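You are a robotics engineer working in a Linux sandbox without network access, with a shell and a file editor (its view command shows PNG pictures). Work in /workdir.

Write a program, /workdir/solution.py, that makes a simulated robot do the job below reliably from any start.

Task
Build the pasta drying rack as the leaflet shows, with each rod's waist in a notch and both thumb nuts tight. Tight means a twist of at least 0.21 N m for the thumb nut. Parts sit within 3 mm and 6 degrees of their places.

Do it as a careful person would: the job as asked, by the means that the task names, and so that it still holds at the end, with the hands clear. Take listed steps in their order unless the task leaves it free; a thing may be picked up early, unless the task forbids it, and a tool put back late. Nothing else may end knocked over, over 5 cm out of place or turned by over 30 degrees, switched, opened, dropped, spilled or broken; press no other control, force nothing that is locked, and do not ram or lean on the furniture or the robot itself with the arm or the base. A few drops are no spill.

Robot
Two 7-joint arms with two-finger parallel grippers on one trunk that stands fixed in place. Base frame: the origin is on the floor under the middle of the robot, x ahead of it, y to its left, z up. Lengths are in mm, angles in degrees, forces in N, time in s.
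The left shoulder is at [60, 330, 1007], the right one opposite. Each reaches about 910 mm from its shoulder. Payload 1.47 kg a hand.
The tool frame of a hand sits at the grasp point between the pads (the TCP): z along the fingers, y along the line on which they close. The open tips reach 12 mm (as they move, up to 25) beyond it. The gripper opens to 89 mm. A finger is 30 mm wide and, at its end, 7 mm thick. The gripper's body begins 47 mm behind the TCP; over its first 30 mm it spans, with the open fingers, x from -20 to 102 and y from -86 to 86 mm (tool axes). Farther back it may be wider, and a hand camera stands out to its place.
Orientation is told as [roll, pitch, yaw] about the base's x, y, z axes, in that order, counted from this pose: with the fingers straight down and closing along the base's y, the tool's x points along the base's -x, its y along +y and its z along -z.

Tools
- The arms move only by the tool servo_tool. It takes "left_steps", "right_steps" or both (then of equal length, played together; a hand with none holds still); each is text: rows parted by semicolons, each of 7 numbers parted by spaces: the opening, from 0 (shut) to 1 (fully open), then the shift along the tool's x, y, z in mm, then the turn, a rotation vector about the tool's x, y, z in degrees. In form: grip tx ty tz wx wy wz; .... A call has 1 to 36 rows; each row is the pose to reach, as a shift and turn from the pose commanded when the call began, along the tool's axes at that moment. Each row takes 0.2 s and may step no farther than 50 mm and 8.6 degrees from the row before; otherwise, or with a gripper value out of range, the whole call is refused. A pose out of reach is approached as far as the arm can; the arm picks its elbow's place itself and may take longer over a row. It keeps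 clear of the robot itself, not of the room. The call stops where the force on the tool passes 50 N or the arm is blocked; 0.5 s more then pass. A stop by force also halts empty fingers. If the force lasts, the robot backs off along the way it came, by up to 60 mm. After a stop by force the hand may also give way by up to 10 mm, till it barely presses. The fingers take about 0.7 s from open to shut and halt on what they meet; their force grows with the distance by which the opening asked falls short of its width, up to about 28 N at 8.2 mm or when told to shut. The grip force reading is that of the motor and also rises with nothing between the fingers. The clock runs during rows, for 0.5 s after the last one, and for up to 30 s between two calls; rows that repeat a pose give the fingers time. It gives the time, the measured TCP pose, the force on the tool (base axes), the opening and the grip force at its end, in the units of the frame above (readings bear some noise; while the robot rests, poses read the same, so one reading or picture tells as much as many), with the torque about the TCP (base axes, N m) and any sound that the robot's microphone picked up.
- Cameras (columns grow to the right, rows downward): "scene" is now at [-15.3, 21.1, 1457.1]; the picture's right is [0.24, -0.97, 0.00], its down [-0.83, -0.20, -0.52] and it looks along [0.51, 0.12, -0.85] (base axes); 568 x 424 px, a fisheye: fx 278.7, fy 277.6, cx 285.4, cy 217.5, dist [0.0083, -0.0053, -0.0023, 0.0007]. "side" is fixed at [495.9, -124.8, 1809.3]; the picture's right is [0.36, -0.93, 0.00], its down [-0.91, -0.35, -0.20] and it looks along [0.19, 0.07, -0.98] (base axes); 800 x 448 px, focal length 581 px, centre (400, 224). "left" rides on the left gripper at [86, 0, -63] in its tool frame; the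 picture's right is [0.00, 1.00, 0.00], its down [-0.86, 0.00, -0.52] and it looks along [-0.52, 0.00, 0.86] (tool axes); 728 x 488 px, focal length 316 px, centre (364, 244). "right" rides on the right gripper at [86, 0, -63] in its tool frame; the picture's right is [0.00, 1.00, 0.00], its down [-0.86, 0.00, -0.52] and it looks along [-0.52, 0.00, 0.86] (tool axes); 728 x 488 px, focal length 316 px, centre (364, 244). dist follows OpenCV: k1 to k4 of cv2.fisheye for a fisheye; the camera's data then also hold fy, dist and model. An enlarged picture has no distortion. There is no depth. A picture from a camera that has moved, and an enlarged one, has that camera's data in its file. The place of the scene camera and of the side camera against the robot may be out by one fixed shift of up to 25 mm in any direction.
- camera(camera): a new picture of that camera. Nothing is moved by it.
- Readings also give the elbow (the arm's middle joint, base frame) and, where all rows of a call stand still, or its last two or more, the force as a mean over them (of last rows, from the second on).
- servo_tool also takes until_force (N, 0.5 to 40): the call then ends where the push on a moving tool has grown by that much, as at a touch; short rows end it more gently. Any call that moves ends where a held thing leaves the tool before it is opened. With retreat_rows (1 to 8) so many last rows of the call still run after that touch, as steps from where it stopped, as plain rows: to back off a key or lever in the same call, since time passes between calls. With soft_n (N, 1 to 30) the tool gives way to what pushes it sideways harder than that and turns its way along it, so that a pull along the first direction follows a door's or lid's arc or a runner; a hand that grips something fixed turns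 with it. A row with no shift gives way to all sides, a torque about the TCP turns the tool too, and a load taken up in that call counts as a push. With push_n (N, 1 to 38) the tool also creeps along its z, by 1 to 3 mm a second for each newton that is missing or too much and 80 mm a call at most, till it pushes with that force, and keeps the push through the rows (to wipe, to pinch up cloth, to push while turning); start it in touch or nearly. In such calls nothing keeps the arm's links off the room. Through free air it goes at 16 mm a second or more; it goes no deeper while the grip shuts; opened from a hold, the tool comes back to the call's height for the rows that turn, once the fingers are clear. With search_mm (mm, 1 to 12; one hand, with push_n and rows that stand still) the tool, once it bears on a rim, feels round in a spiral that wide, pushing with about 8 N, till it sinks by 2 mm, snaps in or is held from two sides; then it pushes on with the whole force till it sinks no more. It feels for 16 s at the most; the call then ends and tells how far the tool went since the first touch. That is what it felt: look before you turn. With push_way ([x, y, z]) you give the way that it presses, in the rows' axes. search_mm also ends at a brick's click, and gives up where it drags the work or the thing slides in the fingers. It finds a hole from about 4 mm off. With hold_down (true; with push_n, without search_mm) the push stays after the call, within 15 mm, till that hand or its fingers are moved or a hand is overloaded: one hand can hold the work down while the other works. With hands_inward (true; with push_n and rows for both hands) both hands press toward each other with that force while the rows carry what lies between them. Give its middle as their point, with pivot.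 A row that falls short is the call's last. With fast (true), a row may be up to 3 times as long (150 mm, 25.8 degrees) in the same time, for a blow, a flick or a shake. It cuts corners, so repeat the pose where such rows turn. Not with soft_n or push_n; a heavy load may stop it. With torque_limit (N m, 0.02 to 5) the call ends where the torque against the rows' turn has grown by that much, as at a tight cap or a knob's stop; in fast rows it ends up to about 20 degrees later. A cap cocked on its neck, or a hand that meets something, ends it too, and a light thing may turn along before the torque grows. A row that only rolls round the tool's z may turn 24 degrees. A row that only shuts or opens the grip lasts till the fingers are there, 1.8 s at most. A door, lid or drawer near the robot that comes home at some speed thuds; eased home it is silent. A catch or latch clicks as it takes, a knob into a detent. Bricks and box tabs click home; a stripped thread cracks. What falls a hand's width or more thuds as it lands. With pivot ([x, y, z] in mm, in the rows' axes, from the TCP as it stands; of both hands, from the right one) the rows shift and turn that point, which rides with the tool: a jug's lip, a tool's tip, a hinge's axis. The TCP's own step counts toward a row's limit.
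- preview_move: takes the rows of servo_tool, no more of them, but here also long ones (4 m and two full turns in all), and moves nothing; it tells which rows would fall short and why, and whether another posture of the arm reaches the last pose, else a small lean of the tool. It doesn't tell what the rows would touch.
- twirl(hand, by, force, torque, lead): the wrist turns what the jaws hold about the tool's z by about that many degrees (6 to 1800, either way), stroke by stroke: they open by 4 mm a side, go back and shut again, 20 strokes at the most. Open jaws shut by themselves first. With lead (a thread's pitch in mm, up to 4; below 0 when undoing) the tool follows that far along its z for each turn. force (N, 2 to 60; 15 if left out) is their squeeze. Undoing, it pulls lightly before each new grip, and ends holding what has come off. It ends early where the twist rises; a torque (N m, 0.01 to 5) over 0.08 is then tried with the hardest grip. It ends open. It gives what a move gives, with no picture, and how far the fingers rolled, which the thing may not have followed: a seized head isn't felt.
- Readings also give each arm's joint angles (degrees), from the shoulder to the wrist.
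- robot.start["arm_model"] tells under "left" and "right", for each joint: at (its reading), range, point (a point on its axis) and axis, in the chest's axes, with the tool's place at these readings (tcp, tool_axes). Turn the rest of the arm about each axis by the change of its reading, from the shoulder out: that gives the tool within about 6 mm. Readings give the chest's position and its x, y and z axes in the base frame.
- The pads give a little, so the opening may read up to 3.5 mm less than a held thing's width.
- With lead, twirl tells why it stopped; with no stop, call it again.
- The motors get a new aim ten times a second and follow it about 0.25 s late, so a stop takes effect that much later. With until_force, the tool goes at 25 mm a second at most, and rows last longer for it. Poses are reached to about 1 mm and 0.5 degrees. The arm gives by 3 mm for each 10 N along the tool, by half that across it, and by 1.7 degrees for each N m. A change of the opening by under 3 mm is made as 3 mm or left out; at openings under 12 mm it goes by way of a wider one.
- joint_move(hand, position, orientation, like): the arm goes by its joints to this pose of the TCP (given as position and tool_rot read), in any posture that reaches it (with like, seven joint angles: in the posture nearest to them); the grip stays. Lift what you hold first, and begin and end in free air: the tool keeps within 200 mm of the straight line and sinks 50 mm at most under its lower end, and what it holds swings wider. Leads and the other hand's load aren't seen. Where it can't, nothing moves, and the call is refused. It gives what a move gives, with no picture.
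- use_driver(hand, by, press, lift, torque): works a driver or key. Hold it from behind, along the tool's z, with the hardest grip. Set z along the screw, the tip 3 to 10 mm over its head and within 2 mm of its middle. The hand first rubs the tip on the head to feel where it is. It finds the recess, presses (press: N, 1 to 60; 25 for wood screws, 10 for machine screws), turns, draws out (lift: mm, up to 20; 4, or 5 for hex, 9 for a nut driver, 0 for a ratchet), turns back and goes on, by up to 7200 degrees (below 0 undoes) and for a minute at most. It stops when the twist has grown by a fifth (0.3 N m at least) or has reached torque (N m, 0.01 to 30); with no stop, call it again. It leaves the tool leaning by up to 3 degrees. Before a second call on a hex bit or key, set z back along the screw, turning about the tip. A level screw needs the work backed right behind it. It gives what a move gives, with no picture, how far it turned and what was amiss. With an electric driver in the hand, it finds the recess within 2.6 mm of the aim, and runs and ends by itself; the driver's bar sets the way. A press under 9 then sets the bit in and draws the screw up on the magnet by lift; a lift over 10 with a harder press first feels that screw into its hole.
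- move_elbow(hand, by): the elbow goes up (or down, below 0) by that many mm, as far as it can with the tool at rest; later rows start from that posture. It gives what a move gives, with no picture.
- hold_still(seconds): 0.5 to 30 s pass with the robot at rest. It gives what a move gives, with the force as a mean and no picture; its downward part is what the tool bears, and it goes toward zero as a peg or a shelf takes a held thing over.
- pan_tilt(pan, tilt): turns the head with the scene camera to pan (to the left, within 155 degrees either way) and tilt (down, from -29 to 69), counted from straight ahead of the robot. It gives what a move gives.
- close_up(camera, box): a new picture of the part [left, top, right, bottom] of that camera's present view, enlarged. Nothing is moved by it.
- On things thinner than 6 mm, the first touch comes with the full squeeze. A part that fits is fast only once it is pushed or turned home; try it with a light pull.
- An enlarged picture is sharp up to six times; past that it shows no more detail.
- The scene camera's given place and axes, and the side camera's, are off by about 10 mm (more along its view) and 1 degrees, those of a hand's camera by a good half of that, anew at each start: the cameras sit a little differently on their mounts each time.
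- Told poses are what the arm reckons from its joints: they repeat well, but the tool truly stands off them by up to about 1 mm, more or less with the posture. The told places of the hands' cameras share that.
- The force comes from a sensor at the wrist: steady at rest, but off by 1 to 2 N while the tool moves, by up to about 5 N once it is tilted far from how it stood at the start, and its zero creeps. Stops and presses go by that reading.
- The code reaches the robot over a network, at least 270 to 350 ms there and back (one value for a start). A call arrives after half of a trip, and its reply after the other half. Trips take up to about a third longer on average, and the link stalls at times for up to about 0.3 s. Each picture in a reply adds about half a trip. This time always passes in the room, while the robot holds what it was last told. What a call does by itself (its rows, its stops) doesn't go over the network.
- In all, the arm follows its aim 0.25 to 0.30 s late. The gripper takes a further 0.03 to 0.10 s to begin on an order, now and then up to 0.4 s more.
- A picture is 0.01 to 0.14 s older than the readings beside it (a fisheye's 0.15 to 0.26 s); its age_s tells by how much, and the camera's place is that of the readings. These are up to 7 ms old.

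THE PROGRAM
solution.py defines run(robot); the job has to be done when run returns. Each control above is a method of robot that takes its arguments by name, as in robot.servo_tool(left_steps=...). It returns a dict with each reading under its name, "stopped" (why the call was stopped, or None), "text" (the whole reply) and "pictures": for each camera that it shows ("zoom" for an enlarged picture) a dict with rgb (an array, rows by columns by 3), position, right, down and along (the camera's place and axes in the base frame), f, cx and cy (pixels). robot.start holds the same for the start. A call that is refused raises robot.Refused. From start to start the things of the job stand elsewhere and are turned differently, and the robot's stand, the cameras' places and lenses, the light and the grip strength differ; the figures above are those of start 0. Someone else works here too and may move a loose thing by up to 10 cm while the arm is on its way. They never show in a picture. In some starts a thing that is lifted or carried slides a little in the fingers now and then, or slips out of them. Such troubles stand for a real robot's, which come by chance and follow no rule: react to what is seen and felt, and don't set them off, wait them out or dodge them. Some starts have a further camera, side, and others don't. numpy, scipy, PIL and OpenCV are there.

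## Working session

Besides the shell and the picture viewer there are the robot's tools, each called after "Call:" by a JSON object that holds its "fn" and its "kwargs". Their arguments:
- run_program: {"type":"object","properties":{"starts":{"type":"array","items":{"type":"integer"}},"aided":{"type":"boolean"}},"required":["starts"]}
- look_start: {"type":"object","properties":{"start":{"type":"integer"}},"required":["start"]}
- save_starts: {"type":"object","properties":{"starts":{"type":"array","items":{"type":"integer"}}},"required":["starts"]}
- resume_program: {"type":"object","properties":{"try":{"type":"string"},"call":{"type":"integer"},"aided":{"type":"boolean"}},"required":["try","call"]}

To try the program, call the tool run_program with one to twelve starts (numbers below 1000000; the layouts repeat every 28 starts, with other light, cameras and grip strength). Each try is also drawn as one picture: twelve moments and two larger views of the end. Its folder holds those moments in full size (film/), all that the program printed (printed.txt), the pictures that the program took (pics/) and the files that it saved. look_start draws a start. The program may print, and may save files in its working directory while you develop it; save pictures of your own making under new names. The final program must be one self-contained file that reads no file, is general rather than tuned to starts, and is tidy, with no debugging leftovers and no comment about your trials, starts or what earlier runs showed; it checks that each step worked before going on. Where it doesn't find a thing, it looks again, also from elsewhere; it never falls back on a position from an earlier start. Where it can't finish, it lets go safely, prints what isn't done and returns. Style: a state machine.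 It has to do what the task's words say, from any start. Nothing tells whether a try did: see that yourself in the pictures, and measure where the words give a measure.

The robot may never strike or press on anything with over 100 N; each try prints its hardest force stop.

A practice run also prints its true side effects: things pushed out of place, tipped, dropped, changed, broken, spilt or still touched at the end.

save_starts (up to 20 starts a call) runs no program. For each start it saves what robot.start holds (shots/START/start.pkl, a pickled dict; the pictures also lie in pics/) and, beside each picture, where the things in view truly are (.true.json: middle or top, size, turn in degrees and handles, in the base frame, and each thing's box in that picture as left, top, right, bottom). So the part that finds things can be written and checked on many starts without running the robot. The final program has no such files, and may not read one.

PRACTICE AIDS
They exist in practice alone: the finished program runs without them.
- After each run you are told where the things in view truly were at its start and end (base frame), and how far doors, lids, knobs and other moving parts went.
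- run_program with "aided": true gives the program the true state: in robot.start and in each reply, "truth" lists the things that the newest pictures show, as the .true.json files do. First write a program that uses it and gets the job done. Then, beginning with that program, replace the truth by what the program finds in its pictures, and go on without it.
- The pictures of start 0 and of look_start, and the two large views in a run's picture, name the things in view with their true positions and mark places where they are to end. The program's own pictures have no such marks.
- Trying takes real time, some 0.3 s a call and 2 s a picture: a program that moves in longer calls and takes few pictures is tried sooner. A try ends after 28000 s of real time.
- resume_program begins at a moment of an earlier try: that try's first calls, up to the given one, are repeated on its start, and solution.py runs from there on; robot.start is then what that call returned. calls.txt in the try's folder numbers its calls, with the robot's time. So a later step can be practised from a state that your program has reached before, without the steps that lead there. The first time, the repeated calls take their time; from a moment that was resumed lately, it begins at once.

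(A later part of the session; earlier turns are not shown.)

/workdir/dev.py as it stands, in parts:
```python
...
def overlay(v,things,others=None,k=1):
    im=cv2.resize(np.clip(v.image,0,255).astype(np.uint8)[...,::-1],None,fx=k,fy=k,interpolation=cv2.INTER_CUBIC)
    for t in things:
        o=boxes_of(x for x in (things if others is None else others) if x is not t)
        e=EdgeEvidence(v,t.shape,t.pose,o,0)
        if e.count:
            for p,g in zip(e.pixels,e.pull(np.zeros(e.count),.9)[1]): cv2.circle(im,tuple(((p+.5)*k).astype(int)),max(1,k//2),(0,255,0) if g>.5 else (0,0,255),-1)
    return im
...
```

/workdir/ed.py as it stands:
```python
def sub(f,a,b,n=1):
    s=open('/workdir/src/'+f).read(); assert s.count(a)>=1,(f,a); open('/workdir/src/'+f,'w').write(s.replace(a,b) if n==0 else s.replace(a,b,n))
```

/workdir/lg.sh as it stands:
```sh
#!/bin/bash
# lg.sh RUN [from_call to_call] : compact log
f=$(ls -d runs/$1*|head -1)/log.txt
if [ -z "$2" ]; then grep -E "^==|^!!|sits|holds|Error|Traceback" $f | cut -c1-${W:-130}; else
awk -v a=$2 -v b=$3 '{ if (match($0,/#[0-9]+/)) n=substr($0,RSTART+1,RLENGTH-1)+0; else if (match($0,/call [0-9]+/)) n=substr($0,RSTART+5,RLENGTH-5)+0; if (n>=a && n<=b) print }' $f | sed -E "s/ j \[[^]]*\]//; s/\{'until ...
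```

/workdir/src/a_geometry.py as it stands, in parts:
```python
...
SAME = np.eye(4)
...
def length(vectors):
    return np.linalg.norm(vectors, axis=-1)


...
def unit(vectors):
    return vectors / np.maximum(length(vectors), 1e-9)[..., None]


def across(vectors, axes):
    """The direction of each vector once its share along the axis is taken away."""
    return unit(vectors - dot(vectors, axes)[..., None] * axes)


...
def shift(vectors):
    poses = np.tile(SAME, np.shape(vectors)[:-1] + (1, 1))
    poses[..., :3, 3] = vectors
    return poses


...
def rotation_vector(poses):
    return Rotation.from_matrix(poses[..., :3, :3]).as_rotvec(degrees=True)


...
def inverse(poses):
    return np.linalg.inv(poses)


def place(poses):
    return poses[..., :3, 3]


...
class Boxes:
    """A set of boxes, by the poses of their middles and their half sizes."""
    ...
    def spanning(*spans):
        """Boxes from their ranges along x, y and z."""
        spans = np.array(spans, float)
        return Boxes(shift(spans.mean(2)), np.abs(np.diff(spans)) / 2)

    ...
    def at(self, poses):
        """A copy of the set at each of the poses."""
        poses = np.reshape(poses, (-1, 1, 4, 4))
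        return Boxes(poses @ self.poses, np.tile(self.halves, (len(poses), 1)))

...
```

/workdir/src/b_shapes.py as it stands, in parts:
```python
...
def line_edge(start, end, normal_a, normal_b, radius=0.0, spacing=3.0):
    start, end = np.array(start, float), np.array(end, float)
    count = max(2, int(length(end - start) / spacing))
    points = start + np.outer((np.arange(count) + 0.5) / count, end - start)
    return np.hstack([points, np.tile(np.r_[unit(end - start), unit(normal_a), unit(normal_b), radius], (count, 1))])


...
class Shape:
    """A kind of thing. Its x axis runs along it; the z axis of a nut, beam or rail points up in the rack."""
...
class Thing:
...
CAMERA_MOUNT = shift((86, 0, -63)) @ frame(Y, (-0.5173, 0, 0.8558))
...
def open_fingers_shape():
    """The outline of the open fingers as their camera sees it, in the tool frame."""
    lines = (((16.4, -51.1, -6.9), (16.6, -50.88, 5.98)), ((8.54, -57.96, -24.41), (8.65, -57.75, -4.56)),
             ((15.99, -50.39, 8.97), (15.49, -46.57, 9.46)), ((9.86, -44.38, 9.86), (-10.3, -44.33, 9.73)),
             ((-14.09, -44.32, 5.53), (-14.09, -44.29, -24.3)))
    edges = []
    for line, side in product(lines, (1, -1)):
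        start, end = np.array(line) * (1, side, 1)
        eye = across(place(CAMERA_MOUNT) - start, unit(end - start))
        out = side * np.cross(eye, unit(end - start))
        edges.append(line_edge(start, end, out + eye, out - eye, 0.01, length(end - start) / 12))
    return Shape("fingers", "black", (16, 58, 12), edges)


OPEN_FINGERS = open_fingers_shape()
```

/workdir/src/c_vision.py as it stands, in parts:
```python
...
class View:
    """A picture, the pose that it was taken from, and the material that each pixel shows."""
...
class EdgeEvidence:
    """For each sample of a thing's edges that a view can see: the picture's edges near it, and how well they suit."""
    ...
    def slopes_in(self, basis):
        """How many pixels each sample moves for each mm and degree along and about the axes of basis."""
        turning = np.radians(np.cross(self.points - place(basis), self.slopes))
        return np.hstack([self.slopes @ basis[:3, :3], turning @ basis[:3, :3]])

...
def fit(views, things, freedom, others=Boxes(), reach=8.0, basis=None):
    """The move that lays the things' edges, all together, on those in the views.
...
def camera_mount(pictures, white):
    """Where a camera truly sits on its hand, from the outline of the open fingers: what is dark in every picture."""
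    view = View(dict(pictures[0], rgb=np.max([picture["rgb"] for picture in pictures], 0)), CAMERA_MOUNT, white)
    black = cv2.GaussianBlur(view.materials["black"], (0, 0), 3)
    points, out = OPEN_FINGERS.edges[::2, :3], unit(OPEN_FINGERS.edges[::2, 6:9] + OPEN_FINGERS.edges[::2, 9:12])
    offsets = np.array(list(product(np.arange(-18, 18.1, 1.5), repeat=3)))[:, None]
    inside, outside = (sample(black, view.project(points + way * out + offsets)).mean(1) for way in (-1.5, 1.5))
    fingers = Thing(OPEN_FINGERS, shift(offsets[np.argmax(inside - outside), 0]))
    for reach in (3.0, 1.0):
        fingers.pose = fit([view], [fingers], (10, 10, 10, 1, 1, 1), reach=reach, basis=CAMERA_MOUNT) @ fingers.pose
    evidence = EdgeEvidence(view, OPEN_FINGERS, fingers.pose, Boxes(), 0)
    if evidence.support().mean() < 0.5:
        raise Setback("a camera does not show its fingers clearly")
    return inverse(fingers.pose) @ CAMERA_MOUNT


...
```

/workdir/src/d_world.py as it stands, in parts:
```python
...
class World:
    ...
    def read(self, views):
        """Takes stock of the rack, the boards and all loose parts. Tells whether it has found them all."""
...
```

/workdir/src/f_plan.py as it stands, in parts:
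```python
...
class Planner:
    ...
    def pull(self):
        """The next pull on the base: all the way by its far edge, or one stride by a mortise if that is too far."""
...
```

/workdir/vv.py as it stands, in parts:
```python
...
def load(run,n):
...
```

```bash
cd /workdir && cat > t48.py <<'E'
from vv import *
M=pickle.load(open('mounts.pkl','rb'));ims=[]
for k in [(42,'left'),(41,'right')]:
    d=M[k]
    for which in ('fit','true'):
        v=View(d['pic'],d[which],d['white'])
        f=Thing(OPEN_FINGERS,SAME)
        if which=='true': f.pose=fit([v],[f],(3,3,3,.001,.001,.001),reach=1)
        e=EdgeEvidence(v,OPEN_FINGERS,f.pose,Boxes(),0);aim,s=e.pull(np.zeros(e.count),1.)
        print(k,which,place(f.pose).round(2),e.count,len(OPEN_FINGERS.edges));print(np.round(aim,1))
    ims.append(overlay(v,[f],k=4)[1200:,400:2500])
cv2.imwrite('v/o.png',np.vstack(ims))
E
python3 t48.py
```

```text
(42, 'left') fit [0. 0. 0.] 116 120
[-1.1 -1.  -0.9 -0.7 -0.5 -0.6 -0.2 -0.4 -0.5  0.  -0.1  0.1  0.  -0.1  0.  -0.   0.   0.3 -0.   0.   0.4  0.4  0.3  0.4  0.6  0.8  0.7  0.8  1.4  0.7  1.1  0.9  1.   1.1  1.3  1.2 -1.  -0.3 -0.4
  0.1 -0.2 -0.1 -0.3  0.1 -0.2 -0.4  0.1  0.2 -0.3 -0.2 -0.1 -0.1 -0.2 -0.3 -0.2 -0.2 -0.3 -0.4 -0.4 -0.4  0.   0.1  0.1  0.1  0.1  0.   0.   0.1  0.1  0.  -0.  -0.1  0.  -0.3 -0.1  0.1  0.1  0.3
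  0.2  0.2  0.1  0.3  0.3  0.1 -0.1 -0.4 -0.1 -0.2 -0.   0.2  0.3  0.4  0.3  0.4  0.5  0.5 -0.5 -0.3 -0.2  0.3  0.1  0.2  0.4  0.8  1.   1.  -0.8 -0.4 -0.3 -0.2 -0.4 -0.4 -0.1 -0.  -0.1  0. ]
(42, 'left') true [0.04 0.11 0.03] 116 120
[-0.5 -0.7 -0.6 -0.5 -0.4 -0.5 -0.5 -0.4 -0.2 -0.5 -0.5 -0.5 -0.2 -0.2 -0.4 -0.1 -0.1  0.  -0.4 -0.1 -0.2 -0.4 -0.   0.   2.4  2.7  2.   2.2  1.5  2.   1.7  1.1  1.2  1.3  1.4  1.5  0.1  0.5  0.4
  0.6  0.1  0.5 -0.   0.4 -0.1  0.3 -0.   0.  -0.3 -0.3 -0.2 -0.1 -0.2 -0.3 -0.3 -0.3 -0.3 -0.4 -0.4 -0.5  0.2  0.3  0.3  0.3  0.3  0.2  0.2  0.2  0.2  0.3  0.2  0.1 -0.  -0.1 -0.1 -0.2 -0.1 -0.2
 -0.1 -0.3 -0.1 -0.3 -0.1 -0.3  0.5  0.1  0.3  0.1 -0.   0.2  0.2  0.4  0.4  0.2  0.1  0.2 -0.5 -0.1 -0.2 -0.1 -0.1 -0.3  0.   0.1  0.2  0.5 -0.5 -0.3 -0.1 -0.2 -0.4 -0.1 -0.1 -0.3 -0.2 -0.3]
(41, 'right') fit [0. 0. 0.] 119 120
[-0.3 -0.2 -0.2 -0.3 -0.2 -0.2 -0.2 -0.1 -0.   0.1  0.3  0.2  0.3  0.2  0.2  0.2  0.1  0.1  0.1  0.1  0.1  0.1  0.3  0.3  1.6  1.5  1.8  1.6  1.9  1.9  1.9  0.4  0.8  1.2  2.2  2.4 -0.1 -0.3 -0.1
 -0.1 -0.   0.   0.1  0.  -0.   0.1  0.1  0.3 -0.1 -0.1 -0.1 -0.  -0.   0.   0.   0.   0.1  0.  -0.2 -0.2  0.1  0.1  0.1  0.1  0.1  0.1  0.1 -0.  -0.1 -0.2 -0.2 -0.1 -0.2 -0.3 -0.3 -0.3 -0.  -0.
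  0.   0.1  0.1  0.2  0.3  0.1 -0.1 -0.1 -0.1 -0.   0.   0.3  0.2  0.4  0.4  2.6  1.8  0.2 -0.   0.1  0.3  0.4  0.4  0.4  0.6  0.8  0.7  0.9  1.1  1.  -0.   0.   0.1  0.3  0.2  0.2  0.1  0.3  0.2
  0.   0.2]
(41, 'right') true [-0.04  0.19  0.08] 119 120
[-0.   0.1 -0.  -0.2 -0.  -0.1 -0.2 -0.1 -0.   0.   0.1  0.1  0.1  0.1  0.1 -0.  -0.1 -0.1 -0.  -0.2 -0.1 -0.1 -0.  -0.   2.1  2.3  2.1  1.5  2.5  2.4  2.4  2.2  0.7  2.1  2.4  2.4  0.3  0.2  0.3
  0.2  0.1  0.3  0.2  0.1  0.1  0.2  0.3  0.4 -0.4 -0.4 -0.4 -0.4 -0.3 -0.3 -0.2 -0.2 -0.2 -0.2 -0.5 -0.5  0.6  0.5  0.6  0.6  0.6  0.5  0.5  0.5  0.4  0.3  0.2  0.3 -0.5 -0.5 -0.5 -0.4 -0.3 -0.4
 -0.2 -0.3 -0.2 -0.1 -0.1 -0.1  0.3  0.3  0.3  0.3  0.3  0.5  0.4  0.4  0.5  0.1  1.8  0.1  0.3  0.2  0.5  0.4  0.3  0.3  0.4  0.4  0.4  0.5  0.5  0.3 -0.1  0.   0.   0.1  0.2  0.2  0.1  0.1  0.2
 -0.   0.1]
```

View /workdir/v/o.png

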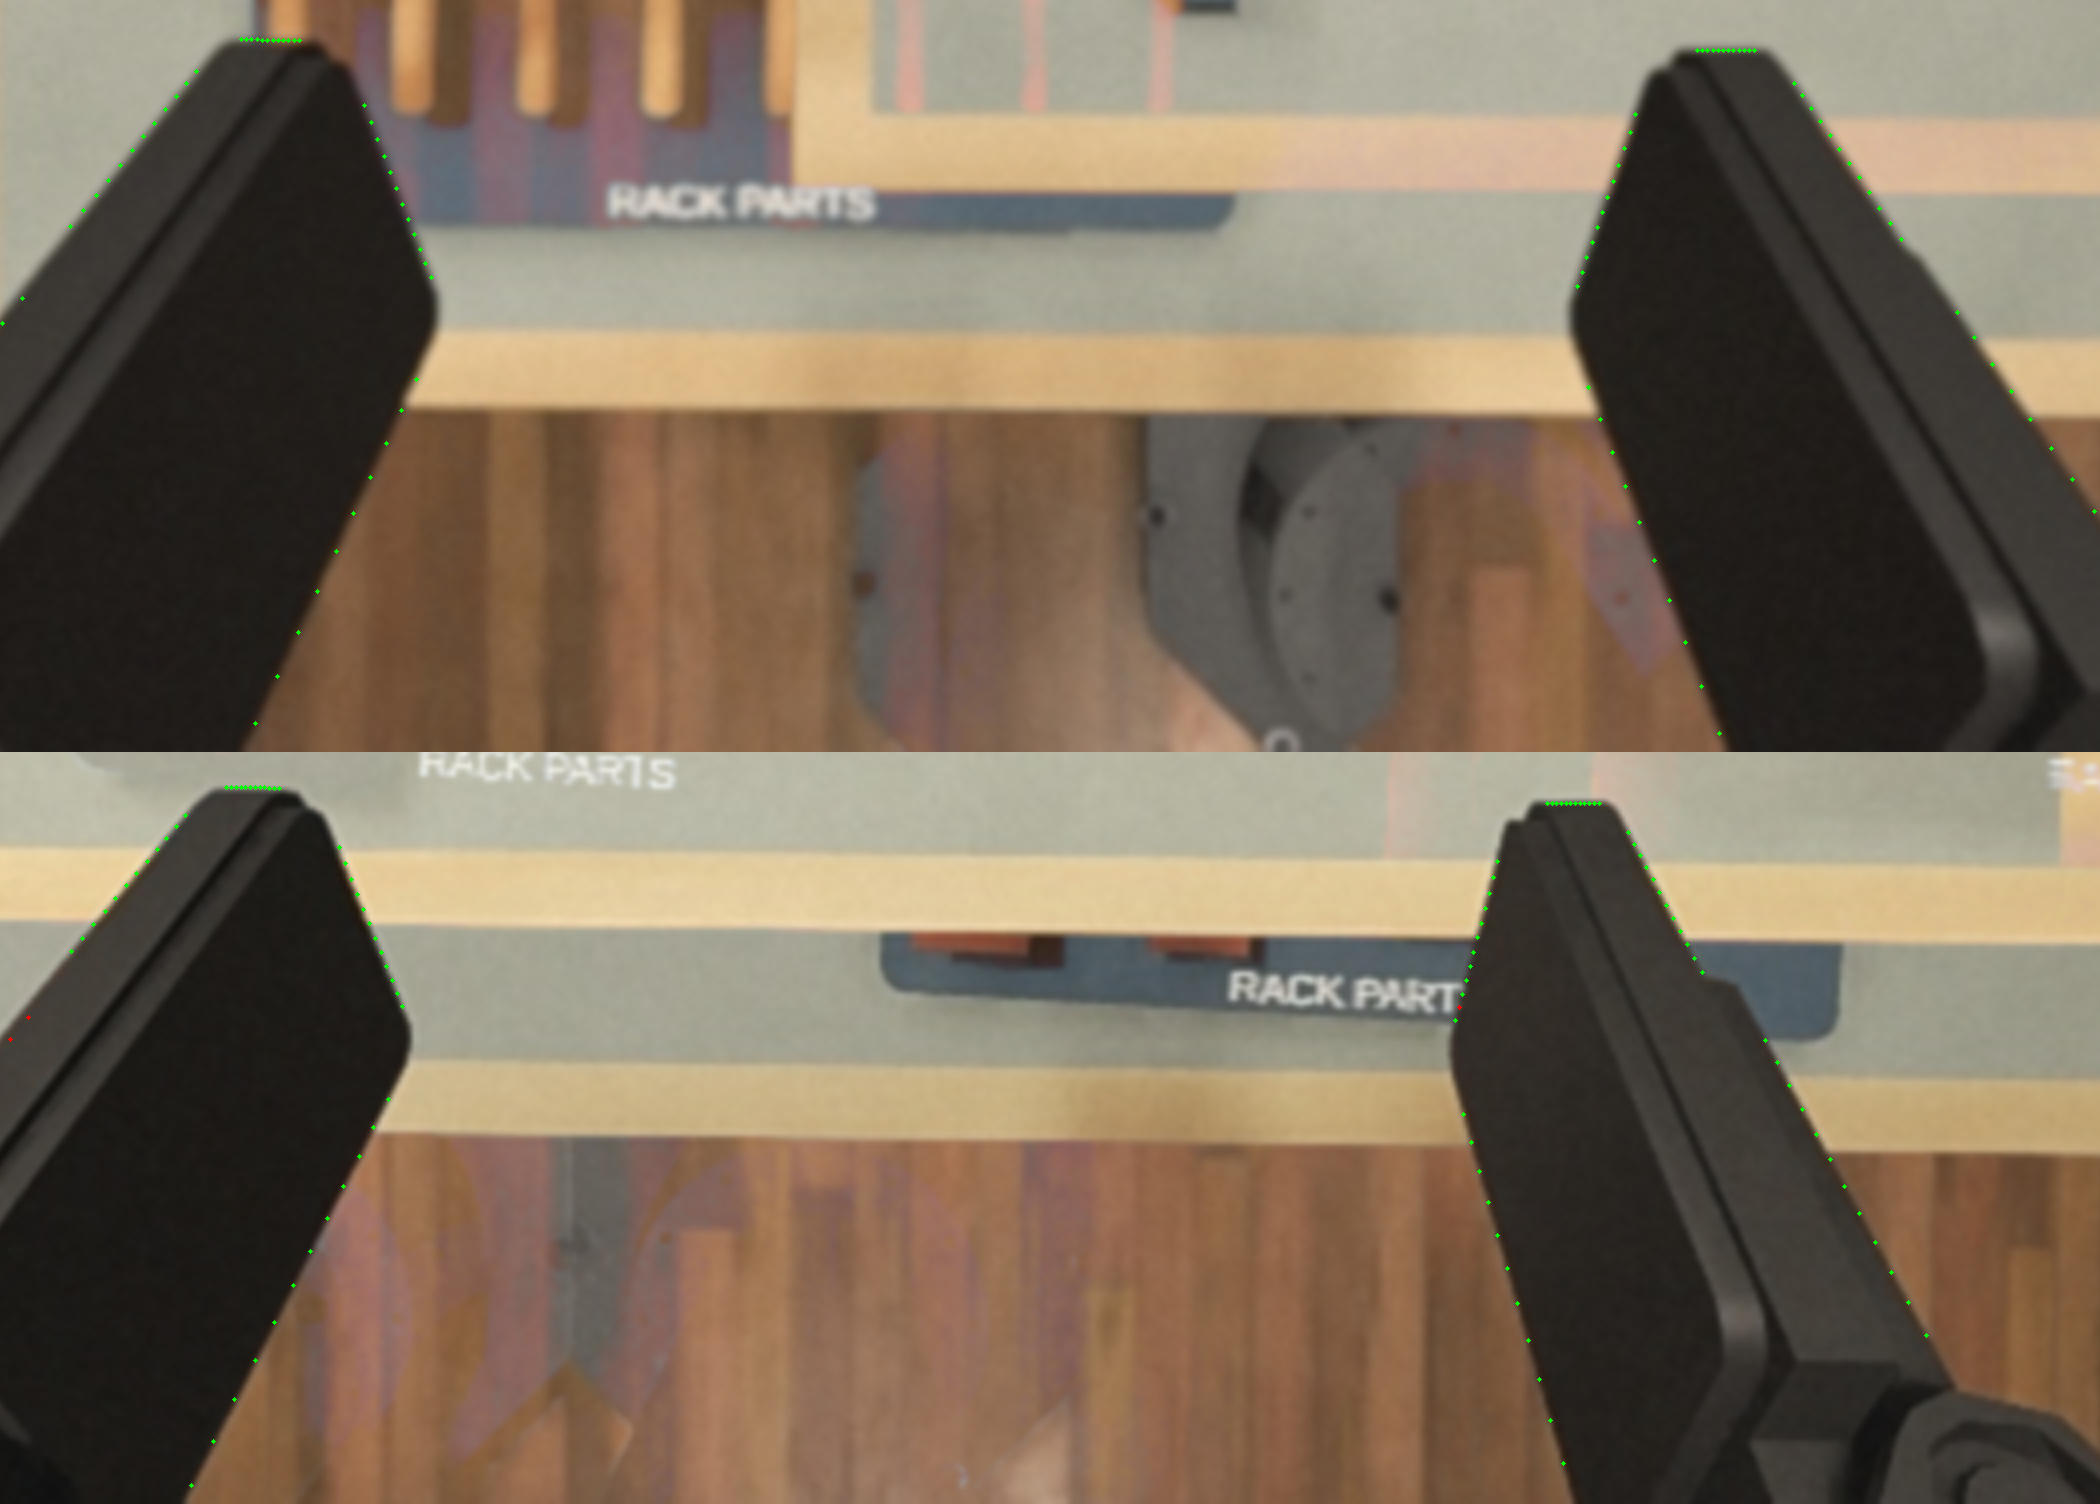

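```bash
cd /workdir && cp -r src old/src8 && cat > t49.py <<'E'
from vv import *
M=pickle.load(open('mounts.pkl','rb'))
L0=np.array((((16.4, -51.1, -6.9), (16.6, -50.88, 5.98)), ((8.54, -57.96, -24.41), (8.65, -57.75, -4.56)),
             ((15.99, -50.39, 8.97), (15.49, -46.57, 9.46)), ((9.86, -44.38, 9.86), (-10.3, -44.33, 9.73)),
             ((-14.09, -44.32, 5.53), (-14.09, -44.29, -24.3))))
def shape(L):
    edges=[];ids=[]
    for (k,line), side in product(enumerate(L), (1, -1)):
        start, end = np.array(line) * (1, side, 1)
        eye = across(place(CAMERA_MOUNT) - start, unit(end - start))
        out = side * np.cross(eye, unit(end - start))
        e=line_edge(start, end, out + eye, out - eye, 0.01, length(end - start) / 12);edges.append(e);ids+=[(k,side,(i+.5)/len(e)) for i in range(len(e))]
    return Shape("fingers", "black", (16, 58, 12), edges),np.array(ids)
PL=Boxes.spanning(*[((0,18.4),(s*44,s*52.5),(-40,-8.5)) for s in(1,-1)])
V={k:View(d['pic'],d['true'],d['white']) for k,d in M.items()}
def errs(S):
    E=[]
    for k,v in V.items():
        keep=v.pose;v.pose=CAMERA_MOUNT
        f=Thing(S,shift(place(CAMERA_MOUNT)-place(keep)))
        for reach in (3.,1.): f.pose=fit([v],[f],(10,10,10,1,1,1),PL.at(f.pose),reach,CAMERA_MOUNT)@f.pose
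        m=inverse(f.pose)@CAMERA_MOUNT;v.pose=keep;E.append(rotation_vector(inverse(m)@keep))
    E=np.array(E);print('mean',E.mean(0).round(2),'std',E.std(0).round(2),'max',np.abs(E).max(0).round(2),list(V)[np.argmax(length(E))],flush=True)
L=L0.copy()
for it in range(3):
    S,ids=shape(L);errs(S)
    H=np.eye(30)/1.**2;g=np.zeros(30)
    for k,v in V.items():
        e=EdgeEvidence(v,S,SAME,PL,0);aim,s=e.pull(np.zeros(e.count),.8)
        idx=np.argmin(length(e.points[:,None]-S.edges[None,:,:3]),1);J=np.zeros((e.count,30))
        for r,(j,side,t) in enumerate(ids[idx]):
            sl=e.slopes[r]*(1,side,1);j=int(j);J[r,6*j:6*j+3]=sl*(1-t);J[r,6*j+3:6*j+6]=sl*t
        C=e.slopes_in(SAME);w=s*.5/.3**2/4
        Hc=(C.T*w)@C+np.diag(1/np.array([5,5,5,.1,.1,.1])**2);B=(J.T*w)@C
        H+=(J.T*w)@J-B@np.linalg.solve(Hc,B.T);g+=(J.T*w)@aim-B@np.linalg.solve(Hc,(C.T*w)@aim)
    d=np.linalg.solve(H,g).reshape(5,2,3);L+=d;print(d.round(2).tolist())
    S,_=shape(L)
    for v in V.values():
        v.pose=inverse(fit([v],[Thing(S,SAME)],(3,3,3,.001,.001,.001),PL,1))@v.pose
errs(shape(L)[0]);print(L.round(2).tolist())
print(np.mean([place(inverse(CAMERA_MOUNT)@v.pose)-place(inverse(CAMERA_MOUNT)@M[k]['true']) for k,v in V.items()],0))
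E
timeout 570 python3 t49.py
```

```text
mean [ 0.11 -0.02 -0.  ] std [0.23 0.13 0.11] max [0.65 0.5  0.33] (36, 'left')
[[[-0.02, -0.01, 0.0], [-0.03, -0.06, 0.0]], [[-0.08, -0.11, 0.0], [0.07, -0.0, -0.0]], [[-0.26, -0.07, 0.3], [0.05, 0.01, -0.04]], [[0.0, 0.06, -0.11], [0.0, 0.09, -0.13]], [[0.11, 0.04, 0.0], [0.1, 0.08, 0.0]]]
mean [ 0.01 -0.02 -0.  ] std [0.2  0.13 0.11] max [0.45 0.49 0.33] (36, 'left')
[[[-0.02, -0.01, 0.0], [0.01, 0.0, -0.0]], [[-0.06, -0.04, 0.0], [0.06, 0.03, -0.0]], [[-0.06, -0.0, 0.05], [0.01, 0.0, -0.02]], [[-0.0, -0.02, 0.02], [0.0, 0.02, -0.03]], [[0.03, 0.01, 0.0], [0.03, 0.02, 0.0]]]
mean [ 0.01 -0.02 -0.  ] std [0.2  0.13 0.11] max [0.44 0.49 0.33] (36, 'left')
[[[0.01, 0.01, 0.0], [0.0, 0.0, 0.0]], [[-0.04, -0.03, 0.0], [0.05, 0.03, -0.0]], [[-0.02, -0.0, 0.02], [-0.0, -0.0, 0.0]], [[-0.0, -0.0, -0.0], [0.0, 0.01, -0.01]], [[0.01, 0.0, 0.0], [-0.02, -0.01, 0.0]]]
mean [ 0.   -0.02 -0.  ] std [0.2  0.13 0.11] max [0.5  0.49 0.33] (36, 'left')
[[[16.37, -51.12, -6.9], [16.58, -50.93, 5.98]], [[8.36, -58.14, -24.41], [8.82, -57.68, -4.56]], [[15.65, -50.47, 9.34], [15.54, -46.56, 9.41]], [[9.86, -44.34, 9.77], [-10.3, -44.21, 9.55]], [[-13.94, -44.26, 5.53], [-13.97, -44.21, -24.3]]]
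[-0.00014707 -0.01204708 -0.02890237]
```

```bash
cd /workdir && python3 - <<'E'
s=open('t49.py').read().split('L=L0.copy()')[0]
exec(s)
L1=np.array([[[16.37, -51.12, -6.9], [16.58, -50.93, 5.98]], [[8.36, -58.14, -24.41], [8.82, -57.68, -4.56]], [[15.65, -50.47, 9.34], [15.54, -46.56, 9.41]], [[9.86, -44.34, 9.77], [-10.3, -44.21, 9.55]], [[-13.94, -44.26, 5.53], [-13.97, -44.21, -24.3]]])
for x,y in ((5,46),(17.2,51.9),(17.5,52.1),(17.8,52.3)):
    PL=Boxes.spanning(*[((0,x),(s*44,s*y),(-40,-8.5)) for s in(1,-1)])
    print(x,y,np.percentile([EdgeEvidence(v,OPEN_FINGERS,SAME,PL,0).count for v in V.values()],(5,25,50)))
    errs(shape(L0)[0]);errs(shape(L1)[0])
E
```

```text
5 46 [111.85 118.   120.  ]
mean [-0.07 -0.01 -0.01] std [0.17 0.12 0.11] max [1.   0.47 0.32] (42, 'left')
mean [-0.03 -0.   -0.01] std [0.19 0.13 0.11] max [1.   0.51 0.32] (41, 'right')
17.2 51.9 [109.7 118.  120. ]
mean [-0.05 -0.01 -0.  ] std [0.13 0.12 0.11] max [0.37 0.47 0.32] (36, 'left')
mean [-0.   -0.01 -0.  ] std [0.13 0.12 0.11] max [0.34 0.45 0.32] (36, 'left')
17.5 52.1 [105.55 108.5  120.  ]
mean [-0.03 -0.02 -0.  ] std [0.13 0.12 0.11] max [0.33 0.44 0.32] (36, 'left')
mean [ 0.01 -0.02 -0.  ] std [0.13 0.12 0.11] max [0.33 0.43 0.32] (36, 'left')
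17.8 52.3 [ 96.   107.25 108.  ]
mean [ 0.01 -0.01 -0.  ] std [0.17 0.13 0.11] max [0.65 0.44 0.32] (40, 'right')
mean [ 0.02 -0.02 -0.  ] std [0.14 0.12 0.11] max [0.43 0.43 0.32] (36, 'left')
```

```bash
cd /workdir && python3 - <<'E'
from ed import sub
sub('b_shapes.py','''    lines = (((16.4, -51.1, -6.9), (16.6, -50.88, 5.98)), ((8.54, -57.96, -24.41), (8.65, -57.75, -4.56)),
             ((15.99, -50.39, 8.97), (15.49, -46.57, 9.46)), ((9.86, -44.38, 9.86), (-10.3, -44.33, 9.73)),
             ((-14.09, -44.32, 5.53), (-14.09, -44.29, -24.3)))''','''    lines = (((16.37, -51.12, -6.9), (16.58, -50.93, 5.98)), ((8.36, -58.14, -24.41), (8.82, -57.68, -4.56)),
             ((15.65, -50.47, 9.34), (15.54, -46.56, 9.41)), ((9.86, -44.34, 9.77), (-10.3, -44.21, 9.55)),
             ((-13.94, -44.26, 5.53), (-13.97, -44.21, -24.3)))''')
sub('b_shapes.py','''OPEN_FINGERS = open_fingers_shape()
''','''OPEN_FINGERS = open_fingers_shape()
FINGER_PLATES = Boxes.spanning(*[((0, 17.5), (side * 44, side * 52.1), (-40, -8.5)) for side in (-1, 1)])
''')
sub('c_vision.py','np.arange(-18, 18.1, 1.5)','np.arange(-22.5, 23, 1.5)')
sub('c_vision.py','''        fingers.pose = fit([view], [fingers], (10, 10, 10, 1, 1, 1), reach=reach, basis=CAMERA_MOUNT) @ fingers.pose
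''','''        plates = FINGER_PLATES.at(fingers.pose)     # they may hide the ribs on the fingers' backs
        fingers.pose = fit([view], [fingers], (10, 10, 10, 1, 1, 1), plates, reach, CAMERA_MOUNT) @ fingers.pose
''')
E
cat > t50.py <<'E'
from vv import *
M=pickle.load(open('mounts.pkl','rb'));t0=time.time()
E=np.array([np.r_[place(e),rotation_vector(e)] for d in M.values() for e in [inverse(camera_mount([d['pic']],d['white']))@d['true']]])
print(E.mean(0).round(2),E.std(0).round(2),np.abs(E).max(0).round(2),(time.time()-t0)/len(M))
E
python3 t50.py; W=110 ./lg.sh 032_start40 | grep -B1 -A2 '!!' | grep -v '^--' | cut -c1-120
```

```text
[ 0.03  0.03  0.03  0.01 -0.02 -0.  ] [0.24 0.22 0.09 0.13 0.12 0.11] [0.9  0.6  0.31 0.34 0.44 0.32] 0.3412446700609647
== insert call 346 real 838 
!! SETBACK the rod slipped out of the fingers
== recover call 348 real 842 
== survey call 350 real 847 
== pick call 380 real 913 left rod -> rod 6 g4
!! SETBACK the fingers met something on their way to the rod
== recover call 391 real 930 
== survey call 393 real 935 
== pick call 422 real 1013 left rod -> rod 6 g3
!! SETBACK the fingers met something on their way to the rod
== recover call 433 real 1029 
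== survey call 435 real 1035 
== pick call 497 real 1170 left rod -> rod 7 g4
!! SETBACK the fingers met something on their way to the rod
== recover call 508 real 1184 
== survey call 510 real 1188 
== pick call 541 real 1248 left rod -> rod 7 g3
!! SETBACK the rod is not where it was seen
== recover call 547 real 1256 
== survey call 547 real 1256 
== pick call 578 real 1317 left rod -> rod 7 g5
!! SETBACK the rod is not where it was seen
== recover call 584 real 1326 
== survey call 584 real 1326 
== pick call 615 real 1396 left rod -> rod 7 g7
!! SETBACK the rod is not where it was seen
== recover call 621 real 1404 
== survey call 621 real 1404 
== pick call 652 real 1476 left rod -> rod 7 g0
!! SETBACK the rod is not where it was seen
== recover call 658 real 1485 
== survey call 658 real 1485 
== pick call 718 real 1647 left rod -> rod 7 g6
!! SETBACK the fingers met something on their way to the rod
== recover call 730 real 1666 
== survey call 732 real 1669 
    sits rod 7 False [ 0.5 -0.4 15.3] 179.9
!! SETBACK the rod 7 does not go into its seat
== recover call 833 real 1899 
== survey call 838 real 1928 
== insert call 1154 real 2888 
!! SETBACK the nut slipped out of the fingers
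== recover call 1156 real 2893 
== survey call 1158 real 2897 
    holds rail False like 0.91
!! SETBACK the rail does not show in its seat
== recover call 1312 real 3550 
== survey call 1312 real 3550 
```

```bash
cd /workdir && W=150 ./lg.sh 032_start40 380 435 | grep -vE "servo|board|nut|rail|sits|holds" ; W=150 ./lg.sh 032_start40 385 392 | grep servo; python3 vv.py 032_start40 368 372 386 389 545 727
```

```text
 #380 picture left
 rack [('base',[0.8,0.6,-0.0]),('post',[-0.7,0.7,-0.1]),('post',[0.9,0.6,-0.2]),('beam',[0.7,0.6,-0.1])] like [0.88] base [ 604.4 -144.8 755.1] 88.51 
== pick call 380 real 913 left rod -> rod 6 g4
 #386 picture left
 relocate rod [ 0.6 0.8 -0.4] [694.6 260.3 768.5] x[ 0.998 -0.058 0.001] z[-0.001 0. 1. ] like 0.91
 #389 picture left
 relocate rod [-0.1 0.1 -0. ] [694.6 260.4 768.5] x[ 0.998 -0.057 0.001] z[-0.001 0. 1. ] like 0.83
!! SETBACK the fingers met something on their way to the rod
== recover call 391 real 930 
== survey call 393 real 935 
 #398 picture left
 #402 picture left
 #408 picture right
 #412 picture right
 #416 picture right
 base [ 603.7 -145.2 755.4] x[ 0.029 1. -0. ] z[-0. 0. 1.] like 0.70
 rod [693.8 259.5 769.6] x[ 0.998 -0.058 -0. ] z[ 0. -0. 1.] like 0.91
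 rod [695.7 290.9 768.3] x[ 0.998 -0.057 0. ] z[-0. 0. 1.] like 0.91
 rod [709.9 272.8 753.3] x[ 0.997 -0.072 0. ] z[-0. 0. 1.] like 0.70
== choose call 416 real 988 
== sight call 416 real 989 
 #422 picture left
 rack [('base',[0.3,0.6,-0.1]),('post',[0.1,0.6,-0.5]),('post',[0.7,0.6,-0.4]),('beam',[0.4,0.6,-0.5])] like [0.88] base [ 604.1 -144.6 755.3] 88.46 t
== pick call 422 real 1013 left rod -> rod 6 g3
 #428 picture left
 relocate rod [ 1. 1. -0.8] [694.7 260.5 768.8] x[ 0.998 -0.057 0.003] z[-0.003 0. 1. ] like 0.91
 #431 picture left
 relocate rod [-0.2 -0.1 -0.1] [694.6 260.4 768.7] x[ 0.998 -0.058 0.004] z[-0.004 0. 1. ] like 0.85
!! SETBACK the fingers met something on their way to the rod
== recover call 433 real 1029 
== survey call 435 real 1035 
 #387 servo l n3 [639.5,263.1,819.2] [0.0,9.9,176.8] F [-0.3,0.0,-0.9] w 22.4 t657 
 #390 servo l n2 [641.0,263.8,815.3] [0.0,10.0,176.8] F [-0.3,0.0,-0.9] w 22.4 t660 
 #391 servo l n7 uf4 [641.7,263.5,807.2] [-0.1,9.9,176.8] F [-0.5,0.5,-0.6] w 22.4 t662 stopped in row 4 (left hand): the force on the tool changed by
 #392 servo l n2 [641.7,263.6,807.2] [0.0,10.0,176.8] F [-0.5,0.4,-0.7] w 28.5 t664 Traceback (most recent call last):
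  File "/workdir/vv.py", line 20, in <module>
    v,W,a,d=load(sys.argv[1],n)
            ~~~~^^^^^^^^^^^^^^^
  File "/workdir/vv.py", line 5, in load
    d=pickle.load(open(glob.glob(f'/workdir/runs/{run}*')[0]+'/v%04d.pkl'%n,'rb'))
                  ~~~~^^^^^^^^^^^^^^^^^^^^^^^^^^^^^^^^^^^^^^^^^^^^^^^^^^^^^^^^^^^
FileNotFoundError: [Errno 2] No such file or directory: '/workdir/runs/032_start40/v0368.pkl'
```

View /workdir/v/o.png

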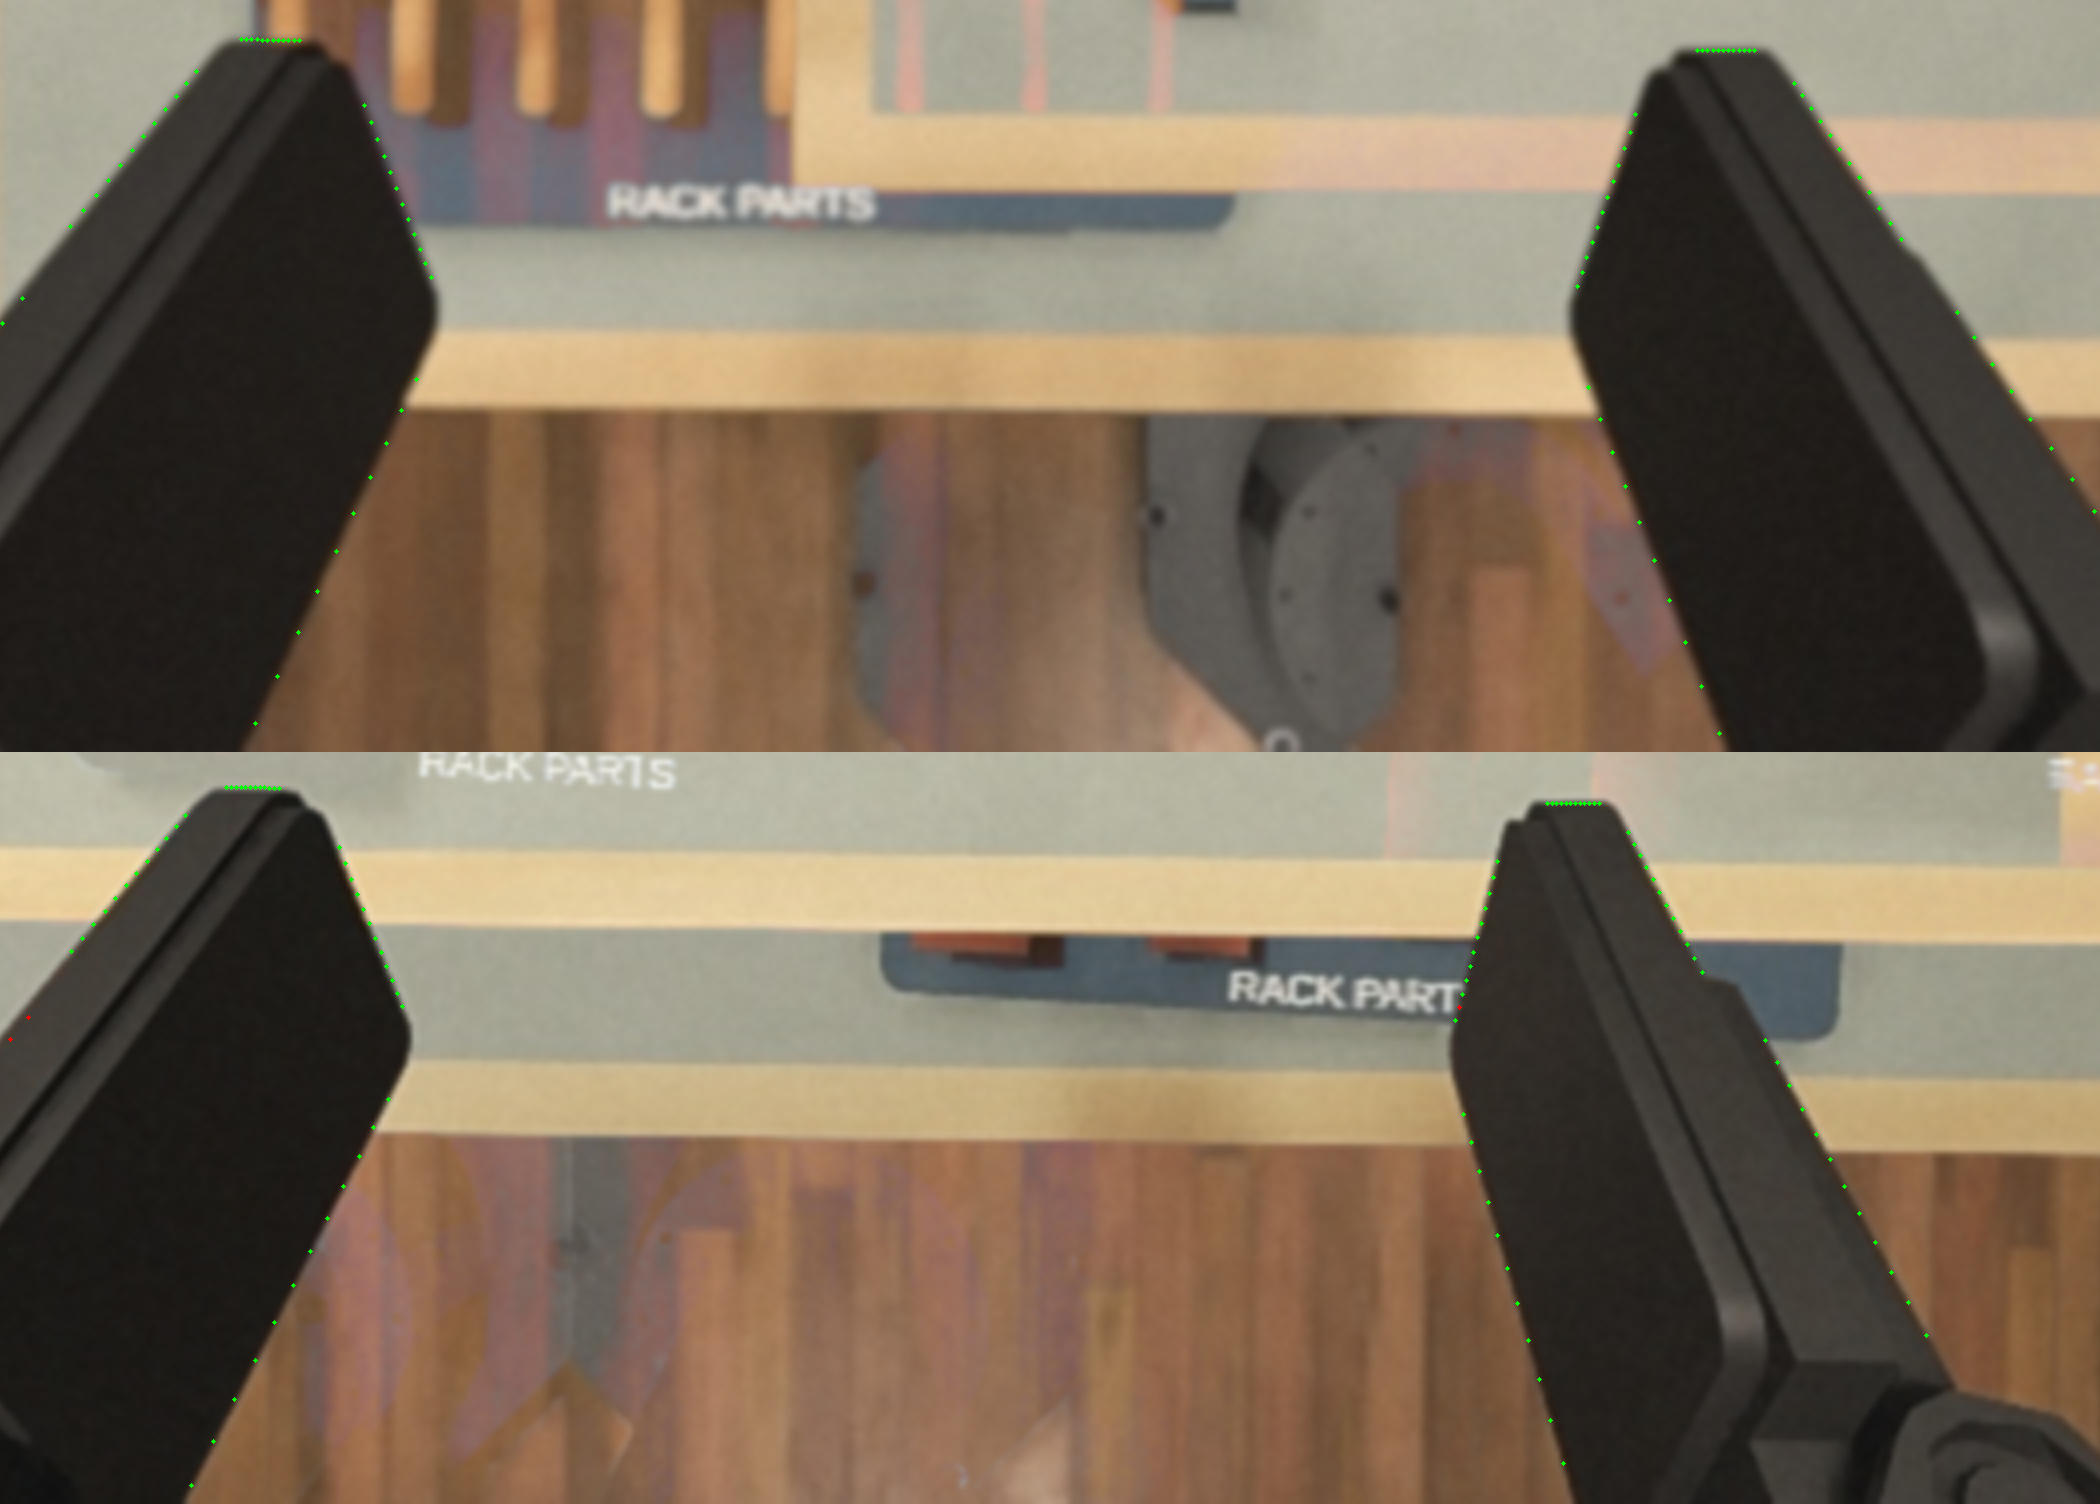

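```bash
cd /workdir && ls runs/032_start40/v0[3-8]*.pkl | sed 's/.*v0//; s/.pkl//' | tr '\n' ' '; python3 vv.py 032_start40 398 402 386 389 && python3 -c "
import cv2;a=cv2.imread('v/o.png');cv2.imwrite('v/o.png',cv2.resize(a,None,fx=.85,fy=.85,interpolation=cv2.INTER_AREA))"
```

```text
302 313 319 323 331 337 340 355 359 366 370 374 380 386 389 398 402 408 412 416 422 428 431 440 444 451 455 459 466 472 475 485 489 493 497 503 506 515 519 526 530 534 541 547 552 556 563 567 571 578 584 589 593 601 605 609 615 621 626 630 637 641 645 652 658 664 668 675 679 683 687 691 695 699 706 710 714 718 724 727 737 741 748 752 756 763 769 772 782 786 790 795 800 804 808 813 817 821 828 833 843 847 854 858 862 868 874 877 887 891 895 899 
```

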